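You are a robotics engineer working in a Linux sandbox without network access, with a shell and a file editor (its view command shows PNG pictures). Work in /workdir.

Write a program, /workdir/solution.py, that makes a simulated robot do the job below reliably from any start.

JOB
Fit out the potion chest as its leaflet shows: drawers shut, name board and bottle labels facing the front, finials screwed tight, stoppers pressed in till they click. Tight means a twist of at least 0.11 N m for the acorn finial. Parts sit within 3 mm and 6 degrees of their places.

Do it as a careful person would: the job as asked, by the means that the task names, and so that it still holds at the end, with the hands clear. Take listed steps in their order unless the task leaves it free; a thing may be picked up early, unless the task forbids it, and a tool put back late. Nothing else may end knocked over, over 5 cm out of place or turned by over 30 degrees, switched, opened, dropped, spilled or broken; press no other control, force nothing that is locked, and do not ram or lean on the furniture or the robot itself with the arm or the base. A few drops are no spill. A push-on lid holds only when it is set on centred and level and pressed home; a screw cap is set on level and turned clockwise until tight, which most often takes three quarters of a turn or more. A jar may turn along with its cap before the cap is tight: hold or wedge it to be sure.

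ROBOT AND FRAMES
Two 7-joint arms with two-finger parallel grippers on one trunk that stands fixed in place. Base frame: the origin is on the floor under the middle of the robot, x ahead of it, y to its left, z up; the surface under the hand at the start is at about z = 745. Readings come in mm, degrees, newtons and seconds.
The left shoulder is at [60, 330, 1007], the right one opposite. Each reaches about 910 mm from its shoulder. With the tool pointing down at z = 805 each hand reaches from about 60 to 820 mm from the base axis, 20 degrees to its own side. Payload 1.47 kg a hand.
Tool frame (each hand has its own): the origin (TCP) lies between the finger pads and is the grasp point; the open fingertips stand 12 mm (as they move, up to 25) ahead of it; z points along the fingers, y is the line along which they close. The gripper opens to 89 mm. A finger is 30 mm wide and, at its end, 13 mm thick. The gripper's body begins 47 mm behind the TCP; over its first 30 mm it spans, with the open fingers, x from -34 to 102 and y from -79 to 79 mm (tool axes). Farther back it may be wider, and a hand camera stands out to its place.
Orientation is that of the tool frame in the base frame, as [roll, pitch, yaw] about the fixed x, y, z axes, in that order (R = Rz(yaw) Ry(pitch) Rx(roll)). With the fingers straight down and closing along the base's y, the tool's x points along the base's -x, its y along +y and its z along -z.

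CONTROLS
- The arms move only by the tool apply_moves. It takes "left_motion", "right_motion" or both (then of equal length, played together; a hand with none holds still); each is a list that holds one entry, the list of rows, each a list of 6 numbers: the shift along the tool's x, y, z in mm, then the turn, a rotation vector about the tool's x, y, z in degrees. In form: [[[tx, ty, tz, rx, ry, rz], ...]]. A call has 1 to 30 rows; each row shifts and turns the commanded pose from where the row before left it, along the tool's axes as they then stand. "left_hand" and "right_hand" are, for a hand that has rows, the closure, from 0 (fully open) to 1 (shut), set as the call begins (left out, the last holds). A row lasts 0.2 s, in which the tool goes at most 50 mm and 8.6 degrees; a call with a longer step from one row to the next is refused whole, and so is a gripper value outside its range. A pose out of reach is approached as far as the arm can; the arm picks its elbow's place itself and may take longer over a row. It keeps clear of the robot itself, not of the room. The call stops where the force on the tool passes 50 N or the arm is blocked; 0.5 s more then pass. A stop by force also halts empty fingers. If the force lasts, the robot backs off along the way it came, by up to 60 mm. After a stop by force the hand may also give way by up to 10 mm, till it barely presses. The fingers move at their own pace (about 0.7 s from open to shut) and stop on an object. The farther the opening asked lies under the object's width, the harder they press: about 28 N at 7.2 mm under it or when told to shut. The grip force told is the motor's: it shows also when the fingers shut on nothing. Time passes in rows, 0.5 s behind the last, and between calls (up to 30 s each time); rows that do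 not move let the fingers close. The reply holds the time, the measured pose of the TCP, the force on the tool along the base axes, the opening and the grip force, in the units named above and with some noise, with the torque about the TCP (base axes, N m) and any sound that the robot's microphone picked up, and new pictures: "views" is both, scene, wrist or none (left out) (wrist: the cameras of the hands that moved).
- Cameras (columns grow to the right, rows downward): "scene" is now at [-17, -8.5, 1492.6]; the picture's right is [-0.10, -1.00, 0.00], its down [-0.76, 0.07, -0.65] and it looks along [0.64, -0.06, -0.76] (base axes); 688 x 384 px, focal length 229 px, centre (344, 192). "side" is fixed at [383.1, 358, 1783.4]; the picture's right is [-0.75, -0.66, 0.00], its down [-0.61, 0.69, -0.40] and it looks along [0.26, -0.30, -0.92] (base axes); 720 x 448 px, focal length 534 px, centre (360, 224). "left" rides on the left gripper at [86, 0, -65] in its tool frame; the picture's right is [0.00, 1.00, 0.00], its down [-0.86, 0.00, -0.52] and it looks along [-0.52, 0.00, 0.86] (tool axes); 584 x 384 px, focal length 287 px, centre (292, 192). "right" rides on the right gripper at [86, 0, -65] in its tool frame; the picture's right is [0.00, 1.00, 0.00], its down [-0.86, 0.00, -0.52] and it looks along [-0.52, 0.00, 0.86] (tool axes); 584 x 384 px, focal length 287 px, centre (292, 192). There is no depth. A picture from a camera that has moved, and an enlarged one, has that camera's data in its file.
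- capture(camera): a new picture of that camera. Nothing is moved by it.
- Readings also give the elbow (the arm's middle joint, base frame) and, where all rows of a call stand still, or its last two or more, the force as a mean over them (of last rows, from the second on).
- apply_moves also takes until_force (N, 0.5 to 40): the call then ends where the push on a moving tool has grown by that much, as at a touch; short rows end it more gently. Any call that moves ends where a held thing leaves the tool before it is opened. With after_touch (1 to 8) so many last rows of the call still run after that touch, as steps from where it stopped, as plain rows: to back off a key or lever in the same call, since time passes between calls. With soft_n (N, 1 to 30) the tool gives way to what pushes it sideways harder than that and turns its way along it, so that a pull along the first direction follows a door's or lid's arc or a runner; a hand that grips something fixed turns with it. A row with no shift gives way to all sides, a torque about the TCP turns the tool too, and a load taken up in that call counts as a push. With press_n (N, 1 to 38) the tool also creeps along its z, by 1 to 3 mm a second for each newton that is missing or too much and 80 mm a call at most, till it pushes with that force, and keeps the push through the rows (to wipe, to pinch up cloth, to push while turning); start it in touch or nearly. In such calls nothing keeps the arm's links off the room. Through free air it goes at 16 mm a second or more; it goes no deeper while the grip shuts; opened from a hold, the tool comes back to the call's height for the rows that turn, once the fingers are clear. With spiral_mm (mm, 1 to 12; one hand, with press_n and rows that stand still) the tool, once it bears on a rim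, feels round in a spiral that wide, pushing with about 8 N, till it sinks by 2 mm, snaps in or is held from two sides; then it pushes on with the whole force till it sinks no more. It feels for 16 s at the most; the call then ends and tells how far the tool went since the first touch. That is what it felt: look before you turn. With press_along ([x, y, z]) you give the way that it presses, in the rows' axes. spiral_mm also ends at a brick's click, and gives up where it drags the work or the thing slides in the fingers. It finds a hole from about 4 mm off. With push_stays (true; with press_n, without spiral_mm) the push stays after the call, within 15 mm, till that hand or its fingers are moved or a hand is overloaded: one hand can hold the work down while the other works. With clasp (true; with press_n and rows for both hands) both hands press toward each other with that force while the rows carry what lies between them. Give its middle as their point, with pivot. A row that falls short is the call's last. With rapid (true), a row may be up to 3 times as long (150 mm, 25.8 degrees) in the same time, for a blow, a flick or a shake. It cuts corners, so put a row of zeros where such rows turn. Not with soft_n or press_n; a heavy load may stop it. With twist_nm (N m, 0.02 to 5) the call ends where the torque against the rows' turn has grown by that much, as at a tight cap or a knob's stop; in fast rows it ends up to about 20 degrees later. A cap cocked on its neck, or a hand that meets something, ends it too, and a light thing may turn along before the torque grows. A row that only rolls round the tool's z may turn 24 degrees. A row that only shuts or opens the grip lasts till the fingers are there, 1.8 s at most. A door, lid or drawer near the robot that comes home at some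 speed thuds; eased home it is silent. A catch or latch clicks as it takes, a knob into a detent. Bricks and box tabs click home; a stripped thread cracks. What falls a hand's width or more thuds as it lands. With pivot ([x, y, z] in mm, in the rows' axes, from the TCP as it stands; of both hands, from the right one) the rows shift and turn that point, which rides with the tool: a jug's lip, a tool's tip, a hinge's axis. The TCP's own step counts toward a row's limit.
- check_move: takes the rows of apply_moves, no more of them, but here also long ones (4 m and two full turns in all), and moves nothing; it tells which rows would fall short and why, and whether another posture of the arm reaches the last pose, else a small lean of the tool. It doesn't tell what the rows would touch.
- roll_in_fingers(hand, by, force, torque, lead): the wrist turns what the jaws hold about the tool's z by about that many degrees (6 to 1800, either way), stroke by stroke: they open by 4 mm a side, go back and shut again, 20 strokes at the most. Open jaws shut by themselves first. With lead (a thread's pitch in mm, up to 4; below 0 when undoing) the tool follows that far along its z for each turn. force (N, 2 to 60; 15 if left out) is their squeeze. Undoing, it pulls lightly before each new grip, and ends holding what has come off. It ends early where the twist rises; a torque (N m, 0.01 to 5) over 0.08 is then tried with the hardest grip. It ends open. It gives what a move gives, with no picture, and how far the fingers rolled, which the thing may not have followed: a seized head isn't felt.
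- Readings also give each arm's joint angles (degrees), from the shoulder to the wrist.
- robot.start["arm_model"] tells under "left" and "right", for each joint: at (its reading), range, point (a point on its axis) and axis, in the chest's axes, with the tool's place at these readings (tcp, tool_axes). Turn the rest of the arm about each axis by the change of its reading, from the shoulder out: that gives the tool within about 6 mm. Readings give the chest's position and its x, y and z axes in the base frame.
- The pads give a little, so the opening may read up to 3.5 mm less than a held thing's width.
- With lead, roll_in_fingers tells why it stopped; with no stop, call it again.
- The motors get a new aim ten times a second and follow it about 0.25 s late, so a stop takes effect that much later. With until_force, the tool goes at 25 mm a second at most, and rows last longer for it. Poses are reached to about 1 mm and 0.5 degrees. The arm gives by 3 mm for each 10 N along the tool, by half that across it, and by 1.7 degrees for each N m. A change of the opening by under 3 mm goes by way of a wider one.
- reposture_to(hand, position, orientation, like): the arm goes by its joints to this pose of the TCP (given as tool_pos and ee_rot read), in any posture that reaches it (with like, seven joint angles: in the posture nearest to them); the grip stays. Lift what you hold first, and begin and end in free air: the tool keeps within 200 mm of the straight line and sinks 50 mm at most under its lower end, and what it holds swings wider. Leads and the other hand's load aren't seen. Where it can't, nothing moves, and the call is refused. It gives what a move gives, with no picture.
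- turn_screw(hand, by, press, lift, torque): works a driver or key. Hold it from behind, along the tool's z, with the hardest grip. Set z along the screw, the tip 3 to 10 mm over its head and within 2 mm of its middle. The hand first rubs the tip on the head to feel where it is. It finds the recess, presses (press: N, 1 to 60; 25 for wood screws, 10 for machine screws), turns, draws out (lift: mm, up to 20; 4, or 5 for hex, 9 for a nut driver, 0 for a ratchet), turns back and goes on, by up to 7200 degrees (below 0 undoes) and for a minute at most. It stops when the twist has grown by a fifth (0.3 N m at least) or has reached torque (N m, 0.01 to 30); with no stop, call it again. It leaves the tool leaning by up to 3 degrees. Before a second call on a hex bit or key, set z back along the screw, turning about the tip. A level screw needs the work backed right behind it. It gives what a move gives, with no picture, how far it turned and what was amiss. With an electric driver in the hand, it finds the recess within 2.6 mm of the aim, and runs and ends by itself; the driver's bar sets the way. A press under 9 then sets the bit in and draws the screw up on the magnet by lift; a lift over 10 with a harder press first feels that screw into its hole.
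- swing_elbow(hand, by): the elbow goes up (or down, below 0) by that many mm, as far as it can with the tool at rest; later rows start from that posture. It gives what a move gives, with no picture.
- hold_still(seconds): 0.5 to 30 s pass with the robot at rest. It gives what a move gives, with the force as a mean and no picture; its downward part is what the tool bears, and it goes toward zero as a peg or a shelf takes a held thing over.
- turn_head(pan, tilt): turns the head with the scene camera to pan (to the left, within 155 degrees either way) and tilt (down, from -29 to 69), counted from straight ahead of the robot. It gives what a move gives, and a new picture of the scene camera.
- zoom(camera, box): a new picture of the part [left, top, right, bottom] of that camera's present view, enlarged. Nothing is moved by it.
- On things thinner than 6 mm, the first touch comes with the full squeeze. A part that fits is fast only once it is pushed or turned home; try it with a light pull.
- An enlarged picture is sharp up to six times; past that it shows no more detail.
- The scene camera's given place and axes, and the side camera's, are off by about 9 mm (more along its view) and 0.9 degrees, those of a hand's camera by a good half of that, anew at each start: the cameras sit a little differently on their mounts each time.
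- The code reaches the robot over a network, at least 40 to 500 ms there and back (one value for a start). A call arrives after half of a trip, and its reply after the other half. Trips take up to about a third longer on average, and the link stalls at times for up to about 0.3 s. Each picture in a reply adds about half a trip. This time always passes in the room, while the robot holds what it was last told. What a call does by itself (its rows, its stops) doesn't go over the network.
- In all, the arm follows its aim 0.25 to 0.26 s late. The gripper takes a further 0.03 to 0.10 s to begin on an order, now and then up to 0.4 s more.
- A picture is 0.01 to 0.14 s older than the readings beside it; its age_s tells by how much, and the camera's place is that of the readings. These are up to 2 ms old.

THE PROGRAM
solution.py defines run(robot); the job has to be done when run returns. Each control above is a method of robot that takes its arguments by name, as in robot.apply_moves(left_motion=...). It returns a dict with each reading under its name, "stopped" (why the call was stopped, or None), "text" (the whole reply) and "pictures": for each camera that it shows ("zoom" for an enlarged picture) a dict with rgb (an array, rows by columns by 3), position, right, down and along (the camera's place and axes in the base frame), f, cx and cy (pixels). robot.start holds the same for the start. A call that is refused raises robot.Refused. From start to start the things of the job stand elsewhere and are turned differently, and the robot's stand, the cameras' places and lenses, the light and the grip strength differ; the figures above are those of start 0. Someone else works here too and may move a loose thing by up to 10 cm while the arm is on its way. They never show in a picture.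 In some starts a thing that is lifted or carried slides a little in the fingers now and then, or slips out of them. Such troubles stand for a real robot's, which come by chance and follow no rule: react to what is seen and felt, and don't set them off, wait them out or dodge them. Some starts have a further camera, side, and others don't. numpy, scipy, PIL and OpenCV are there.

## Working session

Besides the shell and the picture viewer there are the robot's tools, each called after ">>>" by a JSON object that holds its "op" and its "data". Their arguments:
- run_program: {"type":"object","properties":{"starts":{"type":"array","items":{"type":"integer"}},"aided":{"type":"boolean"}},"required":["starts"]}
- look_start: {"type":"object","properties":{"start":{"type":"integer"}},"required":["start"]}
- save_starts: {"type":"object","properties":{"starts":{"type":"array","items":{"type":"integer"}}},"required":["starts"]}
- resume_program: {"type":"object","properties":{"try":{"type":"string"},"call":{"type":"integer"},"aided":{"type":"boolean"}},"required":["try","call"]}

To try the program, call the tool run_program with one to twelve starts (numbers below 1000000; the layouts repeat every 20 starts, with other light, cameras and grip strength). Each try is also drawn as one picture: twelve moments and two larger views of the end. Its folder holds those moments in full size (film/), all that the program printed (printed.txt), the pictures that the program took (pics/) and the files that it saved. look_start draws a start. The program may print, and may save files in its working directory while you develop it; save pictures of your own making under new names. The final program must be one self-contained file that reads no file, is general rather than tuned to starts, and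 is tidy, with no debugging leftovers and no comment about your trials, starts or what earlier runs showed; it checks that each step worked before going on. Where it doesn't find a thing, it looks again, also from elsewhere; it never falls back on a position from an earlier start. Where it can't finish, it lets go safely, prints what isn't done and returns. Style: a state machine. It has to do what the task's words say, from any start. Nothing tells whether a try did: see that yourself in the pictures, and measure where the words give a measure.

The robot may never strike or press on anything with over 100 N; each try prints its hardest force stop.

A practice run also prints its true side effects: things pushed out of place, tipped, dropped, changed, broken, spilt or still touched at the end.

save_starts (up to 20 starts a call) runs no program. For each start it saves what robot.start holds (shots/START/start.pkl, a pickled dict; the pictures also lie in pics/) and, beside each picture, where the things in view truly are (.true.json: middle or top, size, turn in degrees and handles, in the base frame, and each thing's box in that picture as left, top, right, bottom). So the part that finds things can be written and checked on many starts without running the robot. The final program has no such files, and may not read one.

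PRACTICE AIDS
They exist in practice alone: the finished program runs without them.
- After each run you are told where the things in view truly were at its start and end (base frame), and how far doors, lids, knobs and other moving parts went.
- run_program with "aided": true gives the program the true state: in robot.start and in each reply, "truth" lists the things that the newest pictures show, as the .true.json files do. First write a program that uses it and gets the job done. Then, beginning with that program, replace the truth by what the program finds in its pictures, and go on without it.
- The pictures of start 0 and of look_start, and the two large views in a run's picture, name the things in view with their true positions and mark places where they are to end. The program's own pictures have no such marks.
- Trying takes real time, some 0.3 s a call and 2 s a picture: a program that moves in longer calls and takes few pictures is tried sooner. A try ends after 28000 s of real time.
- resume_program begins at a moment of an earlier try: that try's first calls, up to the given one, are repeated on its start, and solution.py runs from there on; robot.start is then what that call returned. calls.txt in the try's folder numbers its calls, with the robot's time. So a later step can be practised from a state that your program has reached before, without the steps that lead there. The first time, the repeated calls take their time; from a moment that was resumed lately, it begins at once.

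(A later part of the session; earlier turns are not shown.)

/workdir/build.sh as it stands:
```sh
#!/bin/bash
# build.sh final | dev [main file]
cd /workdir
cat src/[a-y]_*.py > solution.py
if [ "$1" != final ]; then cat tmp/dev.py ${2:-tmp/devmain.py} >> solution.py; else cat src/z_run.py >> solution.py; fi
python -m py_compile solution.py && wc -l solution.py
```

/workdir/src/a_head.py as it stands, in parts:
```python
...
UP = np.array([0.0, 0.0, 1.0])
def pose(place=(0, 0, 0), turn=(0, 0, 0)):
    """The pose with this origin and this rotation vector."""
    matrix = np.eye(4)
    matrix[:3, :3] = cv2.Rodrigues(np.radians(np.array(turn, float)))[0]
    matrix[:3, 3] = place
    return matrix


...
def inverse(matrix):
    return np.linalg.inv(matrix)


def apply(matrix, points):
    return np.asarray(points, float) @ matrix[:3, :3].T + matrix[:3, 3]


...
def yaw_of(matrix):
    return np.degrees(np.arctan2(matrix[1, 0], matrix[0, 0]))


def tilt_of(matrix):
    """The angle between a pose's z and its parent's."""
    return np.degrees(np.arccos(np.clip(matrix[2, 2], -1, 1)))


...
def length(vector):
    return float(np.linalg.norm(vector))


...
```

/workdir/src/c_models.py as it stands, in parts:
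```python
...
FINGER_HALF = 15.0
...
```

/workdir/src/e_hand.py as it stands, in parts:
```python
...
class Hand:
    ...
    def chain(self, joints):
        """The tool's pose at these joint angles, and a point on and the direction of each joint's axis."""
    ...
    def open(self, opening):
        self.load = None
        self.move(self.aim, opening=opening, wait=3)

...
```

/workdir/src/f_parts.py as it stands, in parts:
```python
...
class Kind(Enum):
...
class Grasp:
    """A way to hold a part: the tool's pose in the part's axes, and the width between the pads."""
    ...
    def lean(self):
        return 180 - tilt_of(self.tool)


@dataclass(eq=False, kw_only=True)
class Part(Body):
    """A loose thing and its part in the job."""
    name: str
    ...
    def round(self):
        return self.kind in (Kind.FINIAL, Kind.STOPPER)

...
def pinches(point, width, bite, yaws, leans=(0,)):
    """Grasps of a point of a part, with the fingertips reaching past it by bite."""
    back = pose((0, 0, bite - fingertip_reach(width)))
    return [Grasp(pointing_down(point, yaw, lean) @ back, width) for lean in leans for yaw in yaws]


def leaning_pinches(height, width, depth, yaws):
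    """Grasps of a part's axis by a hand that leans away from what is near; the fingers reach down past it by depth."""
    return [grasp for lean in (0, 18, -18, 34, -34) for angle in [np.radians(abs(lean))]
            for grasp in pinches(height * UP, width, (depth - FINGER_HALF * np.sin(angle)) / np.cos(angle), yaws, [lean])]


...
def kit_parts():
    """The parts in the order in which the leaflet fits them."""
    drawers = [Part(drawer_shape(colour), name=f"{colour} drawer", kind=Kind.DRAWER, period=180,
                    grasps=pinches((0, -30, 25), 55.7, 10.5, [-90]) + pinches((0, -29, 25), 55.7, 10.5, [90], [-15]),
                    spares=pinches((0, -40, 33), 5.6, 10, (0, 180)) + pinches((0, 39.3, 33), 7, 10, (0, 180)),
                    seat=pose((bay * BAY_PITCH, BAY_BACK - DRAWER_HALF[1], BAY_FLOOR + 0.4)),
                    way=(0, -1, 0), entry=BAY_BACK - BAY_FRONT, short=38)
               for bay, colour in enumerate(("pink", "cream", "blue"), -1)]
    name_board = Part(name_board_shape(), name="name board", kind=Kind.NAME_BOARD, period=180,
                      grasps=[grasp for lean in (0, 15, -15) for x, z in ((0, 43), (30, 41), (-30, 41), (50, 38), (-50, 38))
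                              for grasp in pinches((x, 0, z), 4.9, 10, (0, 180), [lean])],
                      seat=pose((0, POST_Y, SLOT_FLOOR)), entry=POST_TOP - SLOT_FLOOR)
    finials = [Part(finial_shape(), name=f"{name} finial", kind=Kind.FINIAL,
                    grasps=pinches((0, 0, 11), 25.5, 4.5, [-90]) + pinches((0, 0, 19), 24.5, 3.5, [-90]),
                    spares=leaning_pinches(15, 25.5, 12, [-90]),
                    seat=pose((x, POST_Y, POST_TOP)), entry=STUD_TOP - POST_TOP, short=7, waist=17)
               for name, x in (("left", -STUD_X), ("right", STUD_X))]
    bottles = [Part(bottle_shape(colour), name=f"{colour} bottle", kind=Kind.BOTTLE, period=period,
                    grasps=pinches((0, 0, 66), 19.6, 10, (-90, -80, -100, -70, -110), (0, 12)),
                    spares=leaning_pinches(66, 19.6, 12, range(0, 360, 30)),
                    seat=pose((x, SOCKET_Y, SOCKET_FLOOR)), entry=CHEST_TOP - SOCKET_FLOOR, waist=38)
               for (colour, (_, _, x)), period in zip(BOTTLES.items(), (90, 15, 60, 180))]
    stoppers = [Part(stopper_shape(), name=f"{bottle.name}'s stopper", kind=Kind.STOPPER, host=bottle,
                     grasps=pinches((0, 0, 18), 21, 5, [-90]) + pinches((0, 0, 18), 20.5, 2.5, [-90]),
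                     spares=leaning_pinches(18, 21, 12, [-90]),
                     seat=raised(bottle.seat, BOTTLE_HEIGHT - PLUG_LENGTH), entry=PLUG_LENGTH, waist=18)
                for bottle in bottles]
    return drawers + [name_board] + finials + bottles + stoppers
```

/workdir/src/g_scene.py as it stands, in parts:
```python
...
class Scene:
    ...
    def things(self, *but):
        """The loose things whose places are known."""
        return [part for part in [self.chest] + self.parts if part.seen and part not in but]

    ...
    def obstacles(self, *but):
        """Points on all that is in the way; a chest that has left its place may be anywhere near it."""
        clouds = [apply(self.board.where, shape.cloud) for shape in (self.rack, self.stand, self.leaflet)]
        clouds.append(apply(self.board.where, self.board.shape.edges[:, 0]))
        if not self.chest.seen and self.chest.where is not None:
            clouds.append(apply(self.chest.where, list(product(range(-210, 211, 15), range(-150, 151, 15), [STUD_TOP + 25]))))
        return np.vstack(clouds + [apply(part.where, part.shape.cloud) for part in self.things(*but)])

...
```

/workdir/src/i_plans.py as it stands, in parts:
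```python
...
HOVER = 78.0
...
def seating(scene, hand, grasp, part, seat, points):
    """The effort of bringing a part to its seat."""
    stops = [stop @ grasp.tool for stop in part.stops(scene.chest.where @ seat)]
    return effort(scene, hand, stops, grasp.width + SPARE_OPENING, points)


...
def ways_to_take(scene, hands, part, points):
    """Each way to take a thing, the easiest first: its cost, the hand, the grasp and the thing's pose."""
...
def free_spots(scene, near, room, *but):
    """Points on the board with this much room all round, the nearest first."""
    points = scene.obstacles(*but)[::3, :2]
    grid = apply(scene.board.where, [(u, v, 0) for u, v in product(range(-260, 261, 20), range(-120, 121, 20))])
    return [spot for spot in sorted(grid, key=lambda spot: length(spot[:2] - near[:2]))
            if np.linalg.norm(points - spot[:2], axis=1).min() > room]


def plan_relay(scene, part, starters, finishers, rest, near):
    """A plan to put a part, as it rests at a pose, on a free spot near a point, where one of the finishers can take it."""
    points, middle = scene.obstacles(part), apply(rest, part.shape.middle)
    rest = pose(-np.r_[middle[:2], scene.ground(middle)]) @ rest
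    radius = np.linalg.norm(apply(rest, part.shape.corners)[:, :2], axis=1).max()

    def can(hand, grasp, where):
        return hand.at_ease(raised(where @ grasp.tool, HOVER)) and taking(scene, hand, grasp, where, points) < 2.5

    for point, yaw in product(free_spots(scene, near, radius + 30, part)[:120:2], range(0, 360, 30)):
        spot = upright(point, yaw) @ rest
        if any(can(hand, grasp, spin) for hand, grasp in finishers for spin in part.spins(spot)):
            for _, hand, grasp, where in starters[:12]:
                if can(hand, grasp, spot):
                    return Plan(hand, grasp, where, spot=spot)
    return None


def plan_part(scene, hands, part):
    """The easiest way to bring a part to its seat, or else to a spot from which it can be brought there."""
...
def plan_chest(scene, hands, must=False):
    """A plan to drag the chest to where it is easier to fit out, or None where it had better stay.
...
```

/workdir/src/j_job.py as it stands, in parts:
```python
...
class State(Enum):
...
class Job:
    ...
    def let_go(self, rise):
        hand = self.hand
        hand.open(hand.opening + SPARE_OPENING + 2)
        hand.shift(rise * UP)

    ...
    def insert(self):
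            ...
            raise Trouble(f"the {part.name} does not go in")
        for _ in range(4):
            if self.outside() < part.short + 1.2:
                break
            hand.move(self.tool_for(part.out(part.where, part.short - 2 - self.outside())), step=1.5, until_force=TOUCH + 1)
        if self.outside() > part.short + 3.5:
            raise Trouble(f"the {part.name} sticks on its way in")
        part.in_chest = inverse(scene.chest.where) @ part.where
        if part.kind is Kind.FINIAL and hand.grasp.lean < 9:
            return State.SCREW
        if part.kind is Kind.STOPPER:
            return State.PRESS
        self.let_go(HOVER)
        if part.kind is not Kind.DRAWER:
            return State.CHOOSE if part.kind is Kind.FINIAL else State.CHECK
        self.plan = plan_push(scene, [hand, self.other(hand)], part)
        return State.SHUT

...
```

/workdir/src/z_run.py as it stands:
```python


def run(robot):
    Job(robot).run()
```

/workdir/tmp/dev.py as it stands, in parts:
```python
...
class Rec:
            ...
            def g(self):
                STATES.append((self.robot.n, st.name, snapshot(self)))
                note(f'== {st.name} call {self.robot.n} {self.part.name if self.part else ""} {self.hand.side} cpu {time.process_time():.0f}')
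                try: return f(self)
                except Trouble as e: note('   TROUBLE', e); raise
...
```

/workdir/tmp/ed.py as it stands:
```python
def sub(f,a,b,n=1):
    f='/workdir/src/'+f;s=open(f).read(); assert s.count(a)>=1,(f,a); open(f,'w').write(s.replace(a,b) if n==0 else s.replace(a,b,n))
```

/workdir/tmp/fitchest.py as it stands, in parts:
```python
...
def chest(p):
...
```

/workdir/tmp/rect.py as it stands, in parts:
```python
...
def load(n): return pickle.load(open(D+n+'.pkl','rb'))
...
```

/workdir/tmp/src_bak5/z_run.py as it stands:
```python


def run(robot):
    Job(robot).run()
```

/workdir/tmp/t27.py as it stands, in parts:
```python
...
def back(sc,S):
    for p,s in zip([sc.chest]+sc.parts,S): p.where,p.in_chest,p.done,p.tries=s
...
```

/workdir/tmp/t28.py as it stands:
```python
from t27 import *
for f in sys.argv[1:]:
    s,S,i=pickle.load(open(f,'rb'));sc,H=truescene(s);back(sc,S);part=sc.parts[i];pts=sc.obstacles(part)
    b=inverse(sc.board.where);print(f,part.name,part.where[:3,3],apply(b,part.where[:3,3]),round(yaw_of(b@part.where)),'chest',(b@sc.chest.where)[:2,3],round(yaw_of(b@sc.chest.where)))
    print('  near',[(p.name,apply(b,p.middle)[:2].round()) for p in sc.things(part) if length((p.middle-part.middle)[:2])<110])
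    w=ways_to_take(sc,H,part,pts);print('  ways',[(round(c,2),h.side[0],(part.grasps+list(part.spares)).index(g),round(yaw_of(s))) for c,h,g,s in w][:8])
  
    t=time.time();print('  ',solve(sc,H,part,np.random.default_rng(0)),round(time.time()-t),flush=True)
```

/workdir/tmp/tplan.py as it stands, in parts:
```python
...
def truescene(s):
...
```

```bash
cd /workdir/tmp; python - <<'E'
from ed import sub
sub('f_parts.py','''    """Grasps of a part's axis by a hand that leans away from what is near; the fingers reach down past it by depth."""
    return [grasp for lean in (0, 18, -18, 34, -34) for angle in [np.radians(abs(lean))]
            for grasp in pinches(height * UP, width, (depth - FINGER_HALF * np.sin(angle)) / np.cos(angle), yaws, [lean])]
''','''    """Grasps of a point on a part's axis by a hand that leans and shifts away from what is near."""
    return [Grasp(grasp.tool @ pose((shift, 0, 0)), width) for shift, lean in product((0, 7, -7), (0, 18, -18, 34, -34))
            for grasp in pinches(height * UP, width, bite, yaws, [lean])]
''')
sub('f_parts.py','def leaning_pinches(height, width, depth, yaws):','def leaning_pinches(height, width, bite, yaws):')
sub('f_parts.py','leaning_pinches(15, 25.5, 12, [-90])','leaning_pinches(13, 25.5, 4, [-90]) + leaning_pinches(19, 24.5, 2.5, [-90])')
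sub('f_parts.py','leaning_pinches(66, 19.6, 12, range(0, 360, 30))','leaning_pinches(66, 19.6, 4, range(0, 360, 30))')
sub('f_parts.py','leaning_pinches(18, 21, 12, [-90])','leaning_pinches(18, 21, 4, [-90]) + leaning_pinches(18, 20.5, 1, [-90])')
E
ls fail_*.pkl | xargs -P2 -I{} sh -c 'timeout 150 python -u t28.py {} > {}.txt 2>&1'; for f in fail_*.pkl; do echo $f $(grep ways $f.txt | sed 's/np.float64//g' | cut -c1-100) $(tail -n1 $f.txt | cut -c1-60); done
```

```text
fail_1_0_10_1.pkl ways [((0.55), 'r', 23, -160), ((0.63), 'r', 23, 170), ((0.65), 'r', 8, 170), ((0.65), 'r', 8, -16 ('', True) 9
fail_1_0_11_0.pkl ways [((1.34), 'l', 3, -72), ((1.39), 'l', 5, -72), ((1.42), 'l', 7, -72), ((1.45), 'r', 5, -72), ('', True) 12
fail_1_0_11_1.pkl ways [((1.31), 'l', 22, -77), ((1.43), 'l', 7, -77), ((1.49), 'l', 11, 73), ((1.51), 'r', 7, -107) ('', True) 9
fail_1_0_11_2.pkl ways [((1.39), 'l', 22, -77), ((1.44), 'l', 7, -77), ((1.48), 'r', 7, -107), ((1.58), 'r', 15, -10 ('', True) 7
fail_1_0_12_0.pkl ways [((1.19), 'l', 8, -82), ((1.38), 'l', 10, -82), ((1.4), 'r', 10, -82), ((1.44), 'l', 23, -82) ('', True) 10
fail_1_0_9_0.pkl ways [((0.06), 'l', 24, 1), ((0.11), 'r', 27, 1), ((0.12), 'l', 25, 1), ((0.12), 'l', 48, 1), ((0. (' >', True) 5
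fail_1_0_9_2.pkl ways [((0.5), 'l', 108, 16), ((0.88), 'l', 109, 16), ((1.01), 'l', 48, 16), ((1.26), 'r', 109, 16) (' >', True) 5
fail_1_10_11_1.pkl ways [((0.64), 'r', 23, -99), ((0.67), 'r', 8, -129), ((0.68), 'r', 23, -129), ((0.75), 'r', 8, -9 ('', True) 14
fail_1_10_13_0.pkl ways [((1.29), 'r', 25, -91), ((1.29), 'l', 25, -91), ((1.33), 'l', 10, -61), ((1.35), 'r', 10, -9 ('', True) 10
fail_1_13_0_0.pkl ways [((0.0), 'l', 2, -89), ((0.05), 'r', 3, -89), ((0.11), 'l', 4, -89), ((0.15), 'r', 5, -89), ( (' D D D D D D D pink drawer LOOP', False) 99
fail_1_15_0_0.pkl ways [((0.01), 'l', 2, -96), ((0.05), 'r', 3, -96), ((0.16), 'l', 3, -96), ((0.29), 'r', 2, -96), (' D', True) 29
fail_1_17_6_1.pkl ways [((0.24), 'l', 11, -28), ((0.31), 'l', 10, -28), ((0.32), 'l', 35, -28), ((0.33), 'l', 130, - ('', True) 2
```

```bash
cd /workdir/tmp; cat > t29.py <<'E'
from t27 import *
s,S,i=pickle.load(open(sys.argv[1],'rb'));sc,H=truescene(s);back(sc,S);part=sc.parts[i];pts=sc.obstacles(part)
b=inverse(sc.board.where)
for p in sc.things(): print(p.name,apply(b,p.middle)[:2].round(),end='; ')
t=time.time();print(plan_chest(sc,H),time.time()-t)
print(plan_part(sc,H,part),time.time()-t)
print([(round(c,2),h.side,round(yaw_of(g.tool))) for c,h,g,s in ways_to_take(sc,H,part,pts)])
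print([[seating(sc,h,g,part,part.seat,pts) for g in part.grasps] for h in H])
print([apply(b,x)[:2].round() for x in free_spots(sc,sc.chest.middle,51+30,part)])
E
python t29.py fail_1_13_0_0.pkl | cut -c1-900
```

```text
chest [140. 102.]; pink drawer [-191.  -87.]; cream drawer [-61. -98.]; blue drawer [-251.  -98.]; name board [-150.  135.]; left finial [-16.  24.]; right finial [-30. 104.]; purple bottle [-195.   44.]; teal bottle [-111.   60.]; orange bottle [-251.   60.]; red bottle [-101.   -6.]; purple bottle's stopper [  49. -137.]; teal bottle's stopper [ 109. -137.]; orange bottle's stopper [ 169. -138.]; red bottle's stopper [ 229. -138.]; None 5.614129066467285
None 5.992037534713745
[(np.float64(0.0), 'left', 0), (np.float64(0.05), 'right', 180), (np.float64(0.11), 'left', 0), (np.float64(0.15), 'right', 180), (np.float64(0.24), 'left', 180), (np.float64(0.27), 'right', 0), (np.float64(0.3), 'left', 180), (np.float64(0.32), 'right', 0)]
[[np.float64(1.3877416366825945), np.float64(0.8029200446208312)], [np.float64(1.5403988203363121), np.float64(0.7881679142898199)]]
[]
```

```bash
cd /workdir/tmp; python - <<'E'
from ed import sub
sub('i_plans.py','''    for point, yaw in product(free_spots(scene, near, radius + 30, part)[:120:2], range(0, 360, 30)):
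''','''    points_free = chain(*(free_spots(scene, near, radius + room, part)[:120:2] for room in (30, 10)))
    for point, yaw in product(points_free, range(0, 360, 30)):
''')
sub('i_plans.py','points_free = chain','places = chain')
sub('i_plans.py','product(points_free,','product(places,')
sub('f_parts.py','''        return 180 - tilt_of(self.tool)
''','''        return 180 - tilt_of(self.tool)

    @property
    def coaxial(self):
        return self.lean < 7 and length(self.tool[:2, 3]) < 3
''')
sub('j_job.py','''        if part.kind is Kind.FINIAL and hand.grasp.lean < 9:
            return State.SCREW
        if part.kind is Kind.STOPPER:
            return State.PRESS
        self.let_go(HOVER)
        if part.kind is not Kind.DRAWER:
            return State.CHOOSE if part.kind is Kind.FINIAL else State.CHECK
''','''        if part.round and hand.grasp.coaxial:
            return State.SCREW if part.kind is Kind.FINIAL else State.PRESS
        self.let_go(HOVER)
        if part.kind is not Kind.DRAWER:
            return State.CHOOSE if part.round else State.CHECK
''')
E
timeout 250 python -u t28.py fail_1_13_0_0.pkl | tail -n1; cat dev.py devmain.py; cat resume.py
```

```text
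   (' >', True) 12


# ======== dev wrapper ========
import pickle, time, traceback, sys, copy
np.set_printoptions(precision=2, suppress=True, linewidth=200)
LOG = None
def note(*a):
    global LOG
    LOG = LOG or open('trace.txt', 'w')
    print(*a, file=LOG, flush=True)
class Rec:
    def __init__(s, robot):
        s._r = robot; s.Refused = robot.Refused; s.start = robot.start; s.log = []; s.n = 0; s.t = 0; s.truth = {}
    def __getattr__(s, name):
        f = getattr(s._r, name)
        def call(**kw):
            s.n += 1
            try: r = f(**kw)
            except s.Refused as e:
                s.log.append((name, kw, str(e))); note(s.n, '   REFUSED', name, e); raise
            s.log.append((name, kw, dict(r, pictures={k: dict(p, rgb=None) for k, p in r.get('pictures', {}).items()}))); s.t = r.get('time', s.t)
            k = kw.get('hand') or ('left' if 'left_motion' in kw else 'right')
            if name in ('capture', 'zoom'): note(s.n, 'capture', kw['camera'])
            elif kw.get('views'): note(s.n, 'capture', k, [(t['name'][:12], t['centre'], t['yaw'], t.get('tilt')) for t in r.get('truth', []) if length(np.array(t['centre']) - r[k + '_tool_pos']) < 65 and 'project' not in t['name']] or '', r['stopped'] or '')
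            else:
                extra = [l.replace('the force on the tool changed by as much as was asked','TOUCH')[:70] for l in r['text'].split('\n') if not l.startswith(('left_', 'right_', 'chest ', 'head ', 'time:', 'left joints', 'right joints'))]
                note(s.n, f'{s.t:.0f}s', name[:5], k[0], np.array(r[k + '_tool_pos']), 'F', np.array(r[k + '_wrist_force']), 'w', r[k + '_grip_width'], 'J7', r[k + '_joint angles'][6], kw.get('until_force', ''), extra or '')
            return r
        return call
def instrument():
    fit, run = Scene.fit, Job.run
    def fit2(self, part, where, views, reach, *a, **k):
        score, out = fit(self, part, where, views, reach, *a, **k)
        if len(views) == 1:
            d = inverse(where) @ out
            note('      fit', part.name, f'{score:.2f}', apply(d, part.shape.middle) - part.shape.middle, rotation_of(d), '@', apply(out, part.shape.middle), f'{yaw_of(out):.1f}')
        return score, out
    Scene.fit = fit2
    def sl2(self, sl, *view):
        h0 = self.hand.hold; sl(self, *view); d = self.hand.hold; s = self.part.shape
        T = [t for t in self.hand.reply.get('truth', []) if length(np.array(t['centre']) - self.part.middle) < 15]
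        note('      hold', apply(d, s.middle) - apply(h0, s.middle), rotation_of(d @ inverse(h0)), *([' true-est', (np.array(T[0]['centre']) - self.part.middle) @ self.hand.tool[:3, :3], T[0].get('tilt'), f'{tilt_of(self.part.where):.0f}'] if T else []))
    Job.sight_load = lambda self, view, f=Job.sight_load: sl2(self, f, view)
    Job.sight_name_board = lambda self, f=Job.sight_name_board: sl2(self, f)
    sight = Scene.in_sight
    def sight2(self, part, view):
        r = sight(self, part, view)
        if r[1] > 0.6 and r[0] < 0.2: note('      in_sight', part.name, f'{r[0]:.2f} {r[1]:.2f}')
        return r
    Scene.in_sight = sight2
    for st in State:
        if st is State.END: continue
        def wrap_(f, st=st):
            def g(self):
                STATES.append((self.robot.n, st.name, snapshot(self)))
                note(f'== {st.name} call {self.robot.n} {self.part.name if self.part else ""} {self.hand.side} cpu {time.process_time():.0f}')
                try: return f(self)
                except Trouble as e: note('   TROUBLE', e); raise
            return g
        setattr(Job, st.name.lower(), wrap_(getattr(Job, st.name.lower())))
STATES = []
def snapshot(job):
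    allp = [job.scene.chest] + job.scene.parts
    ix = lambda p: None if p is None else allp.index(p)
    pl = job.plan
    return copy.deepcopy(dict(board=job.scene.board.where,
        parts=[{k: v for k, v in vars(p).items() if k not in ('shape', 'grasps', 'host', 'kind', 'name', 'seat', 'way', 'entry', 'short', 'period', 'waist')} for p in allp],
        hands=[dict(eye=vars(h.eye), load=ix(h.load), hold=h.hold, origin=h.origin, held_width=h.held_width, aim=h.aim) for h in job.hands],
        hand=job.hands.index(job.hand), part=ix(job.part), surveyed=job.surveyed, onlooker=job.onlooker and job.hands.index(job.onlooker), cal=[job.hands.index(h) for h in job.calibrated],
        plan=pl and dict(vars(pl), hand=job.hands.index(pl.hand), grasp=vars(pl.grasp))))
def restore(job, S):
    allp = [job.scene.chest] + job.scene.parts
    job.scene.board.where = S['board']
    for p, d in zip(allp, S['parts']): vars(p).update(d)
    for h, d in zip(job.hands, S['hands']):
        vars(h.eye).update(d['eye']); h.load = None if d['load'] is None else allp[d['load']]; h.origin = d.get('origin'); h.hold, h.held_width, h.aim = d['hold'], d['held_width'], d['aim']
    job.surveyed = S.get('surveyed', True); job.hand = job.hands[S['hand']]; job.part = None if S['part'] is None else allp[S['part']]; job.calibrated = [job.hands[i] for i in S['cal']]
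    job.onlooker = None if S.get('onlooker') is None else job.hands[S['onlooker']]
    pl = S['plan']; job.plan = pl and Plan(**dict(pl, hand=job.hands[pl['hand']], grasp=Grasp(**pl['grasp'])))
def run(robot):
    rec = Rec(robot); t0 = time.time(); instrument()
    try: dev_main(rec)
    except BaseException: traceback.print_exc(file=sys.stdout)
    pickle.dump((rec.start, rec.log), open('log.pkl', 'wb')); pickle.dump(STATES, open('states.pkl', 'wb'))
    print(f'real {time.time() - t0:.0f} cpu {time.process_time():.0f} sim {rec.t:.0f} calls {rec.n}')
def dev_main(robot):
    Job(robot).run()
"resume.py RUN CALL [STATE]: builds a dev solution.py that goes on from the last state change at or before CALL"
import sys,glob,pickle,base64,zlib,os,numpy as np
d=glob.glob(f'/workdir/runs/{sys.argv[1]}*/')[0];start,log=pickle.load(open(d+'log.pkl','rb')) if os.path.exists(d+'log.pkl') else (pickle.load(open(f"/workdir/shots/{d.split('start')[1][:-1]}/start.pkl",'rb')),[]);states=pickle.load(open(d+'states.pkl','rb'))
n,st,S=[x for x in states if x[0]<=int(sys.argv[2]) and (len(sys.argv)<4 or x[1]==sys.argv[3])][-1]
start=dict(start,pictures={k:dict(p,rgb=p['rgb'][::16,::16].copy()) for k,p in start['pictures'].items()});start.pop('truth',None)
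last=[{k:v for k,v in r.items() if k not in('pictures','truth')} for _,_,r in log[:n] if not isinstance(r,str) and 'left_tool_pos' in r][-1] if log else None
def plain(x):
    if isinstance(x,np.ndarray): return {'__a':x.tolist(),'t':str(x.dtype)}
    if isinstance(x,np.generic): return x.item()
    if isinstance(x,dict): return {k:plain(v) for k,v in x.items()}
    if isinstance(x,(list,tuple)): return [plain(v) for v in x]
    return x
blob=base64.b64encode(zlib.compress(pickle.dumps(plain((start,last,S))))).decode()
open('/workdir/tmp/resmain.py','w').write(f'''def dev_main(robot):
    import base64, zlib
    def back(x):
        if isinstance(x, dict): return np.array(x['__a'], x['t']) if '__a' in x else {{k: back(v) for k, v in x.items()}}
        return [back(v) for v in x] if isinstance(x, list) else x
    start, last, S = back(pickle.loads(zlib.decompress(base64.b64decode("{blob}"))))
    last = last or {{k: v for k, v in robot.start.items() if k != 'pictures'}}; robot.start = start; robot.n = {n}; robot.log = [('past', {{}}, last)] * {n}
    job = Job(robot)
    for h in job.hands: h.read(last)
    restore(job, S); left = [{os.environ.get('UNTIL', 99)}]; check = Job.check
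    def check2(self):
        nxt = check(self); left[0] -= 1
        return nxt if left[0] > 0 else State.END
    Job.check = check2
    {os.environ.get('EXTRA', 'pass')}
    job.run(State.{st})
''')
os.system('/workdir/build.sh dev tmp/resmain.py');print('resume',os.path.basename(d[:-1]),'call',n,st)
```

```bash
cd /workdir; ./build.sh dev; df -h /workdir | tail -1
```

```text
2197 solution.py
/dev/vda        252G  3.2G   78G   4% /
```

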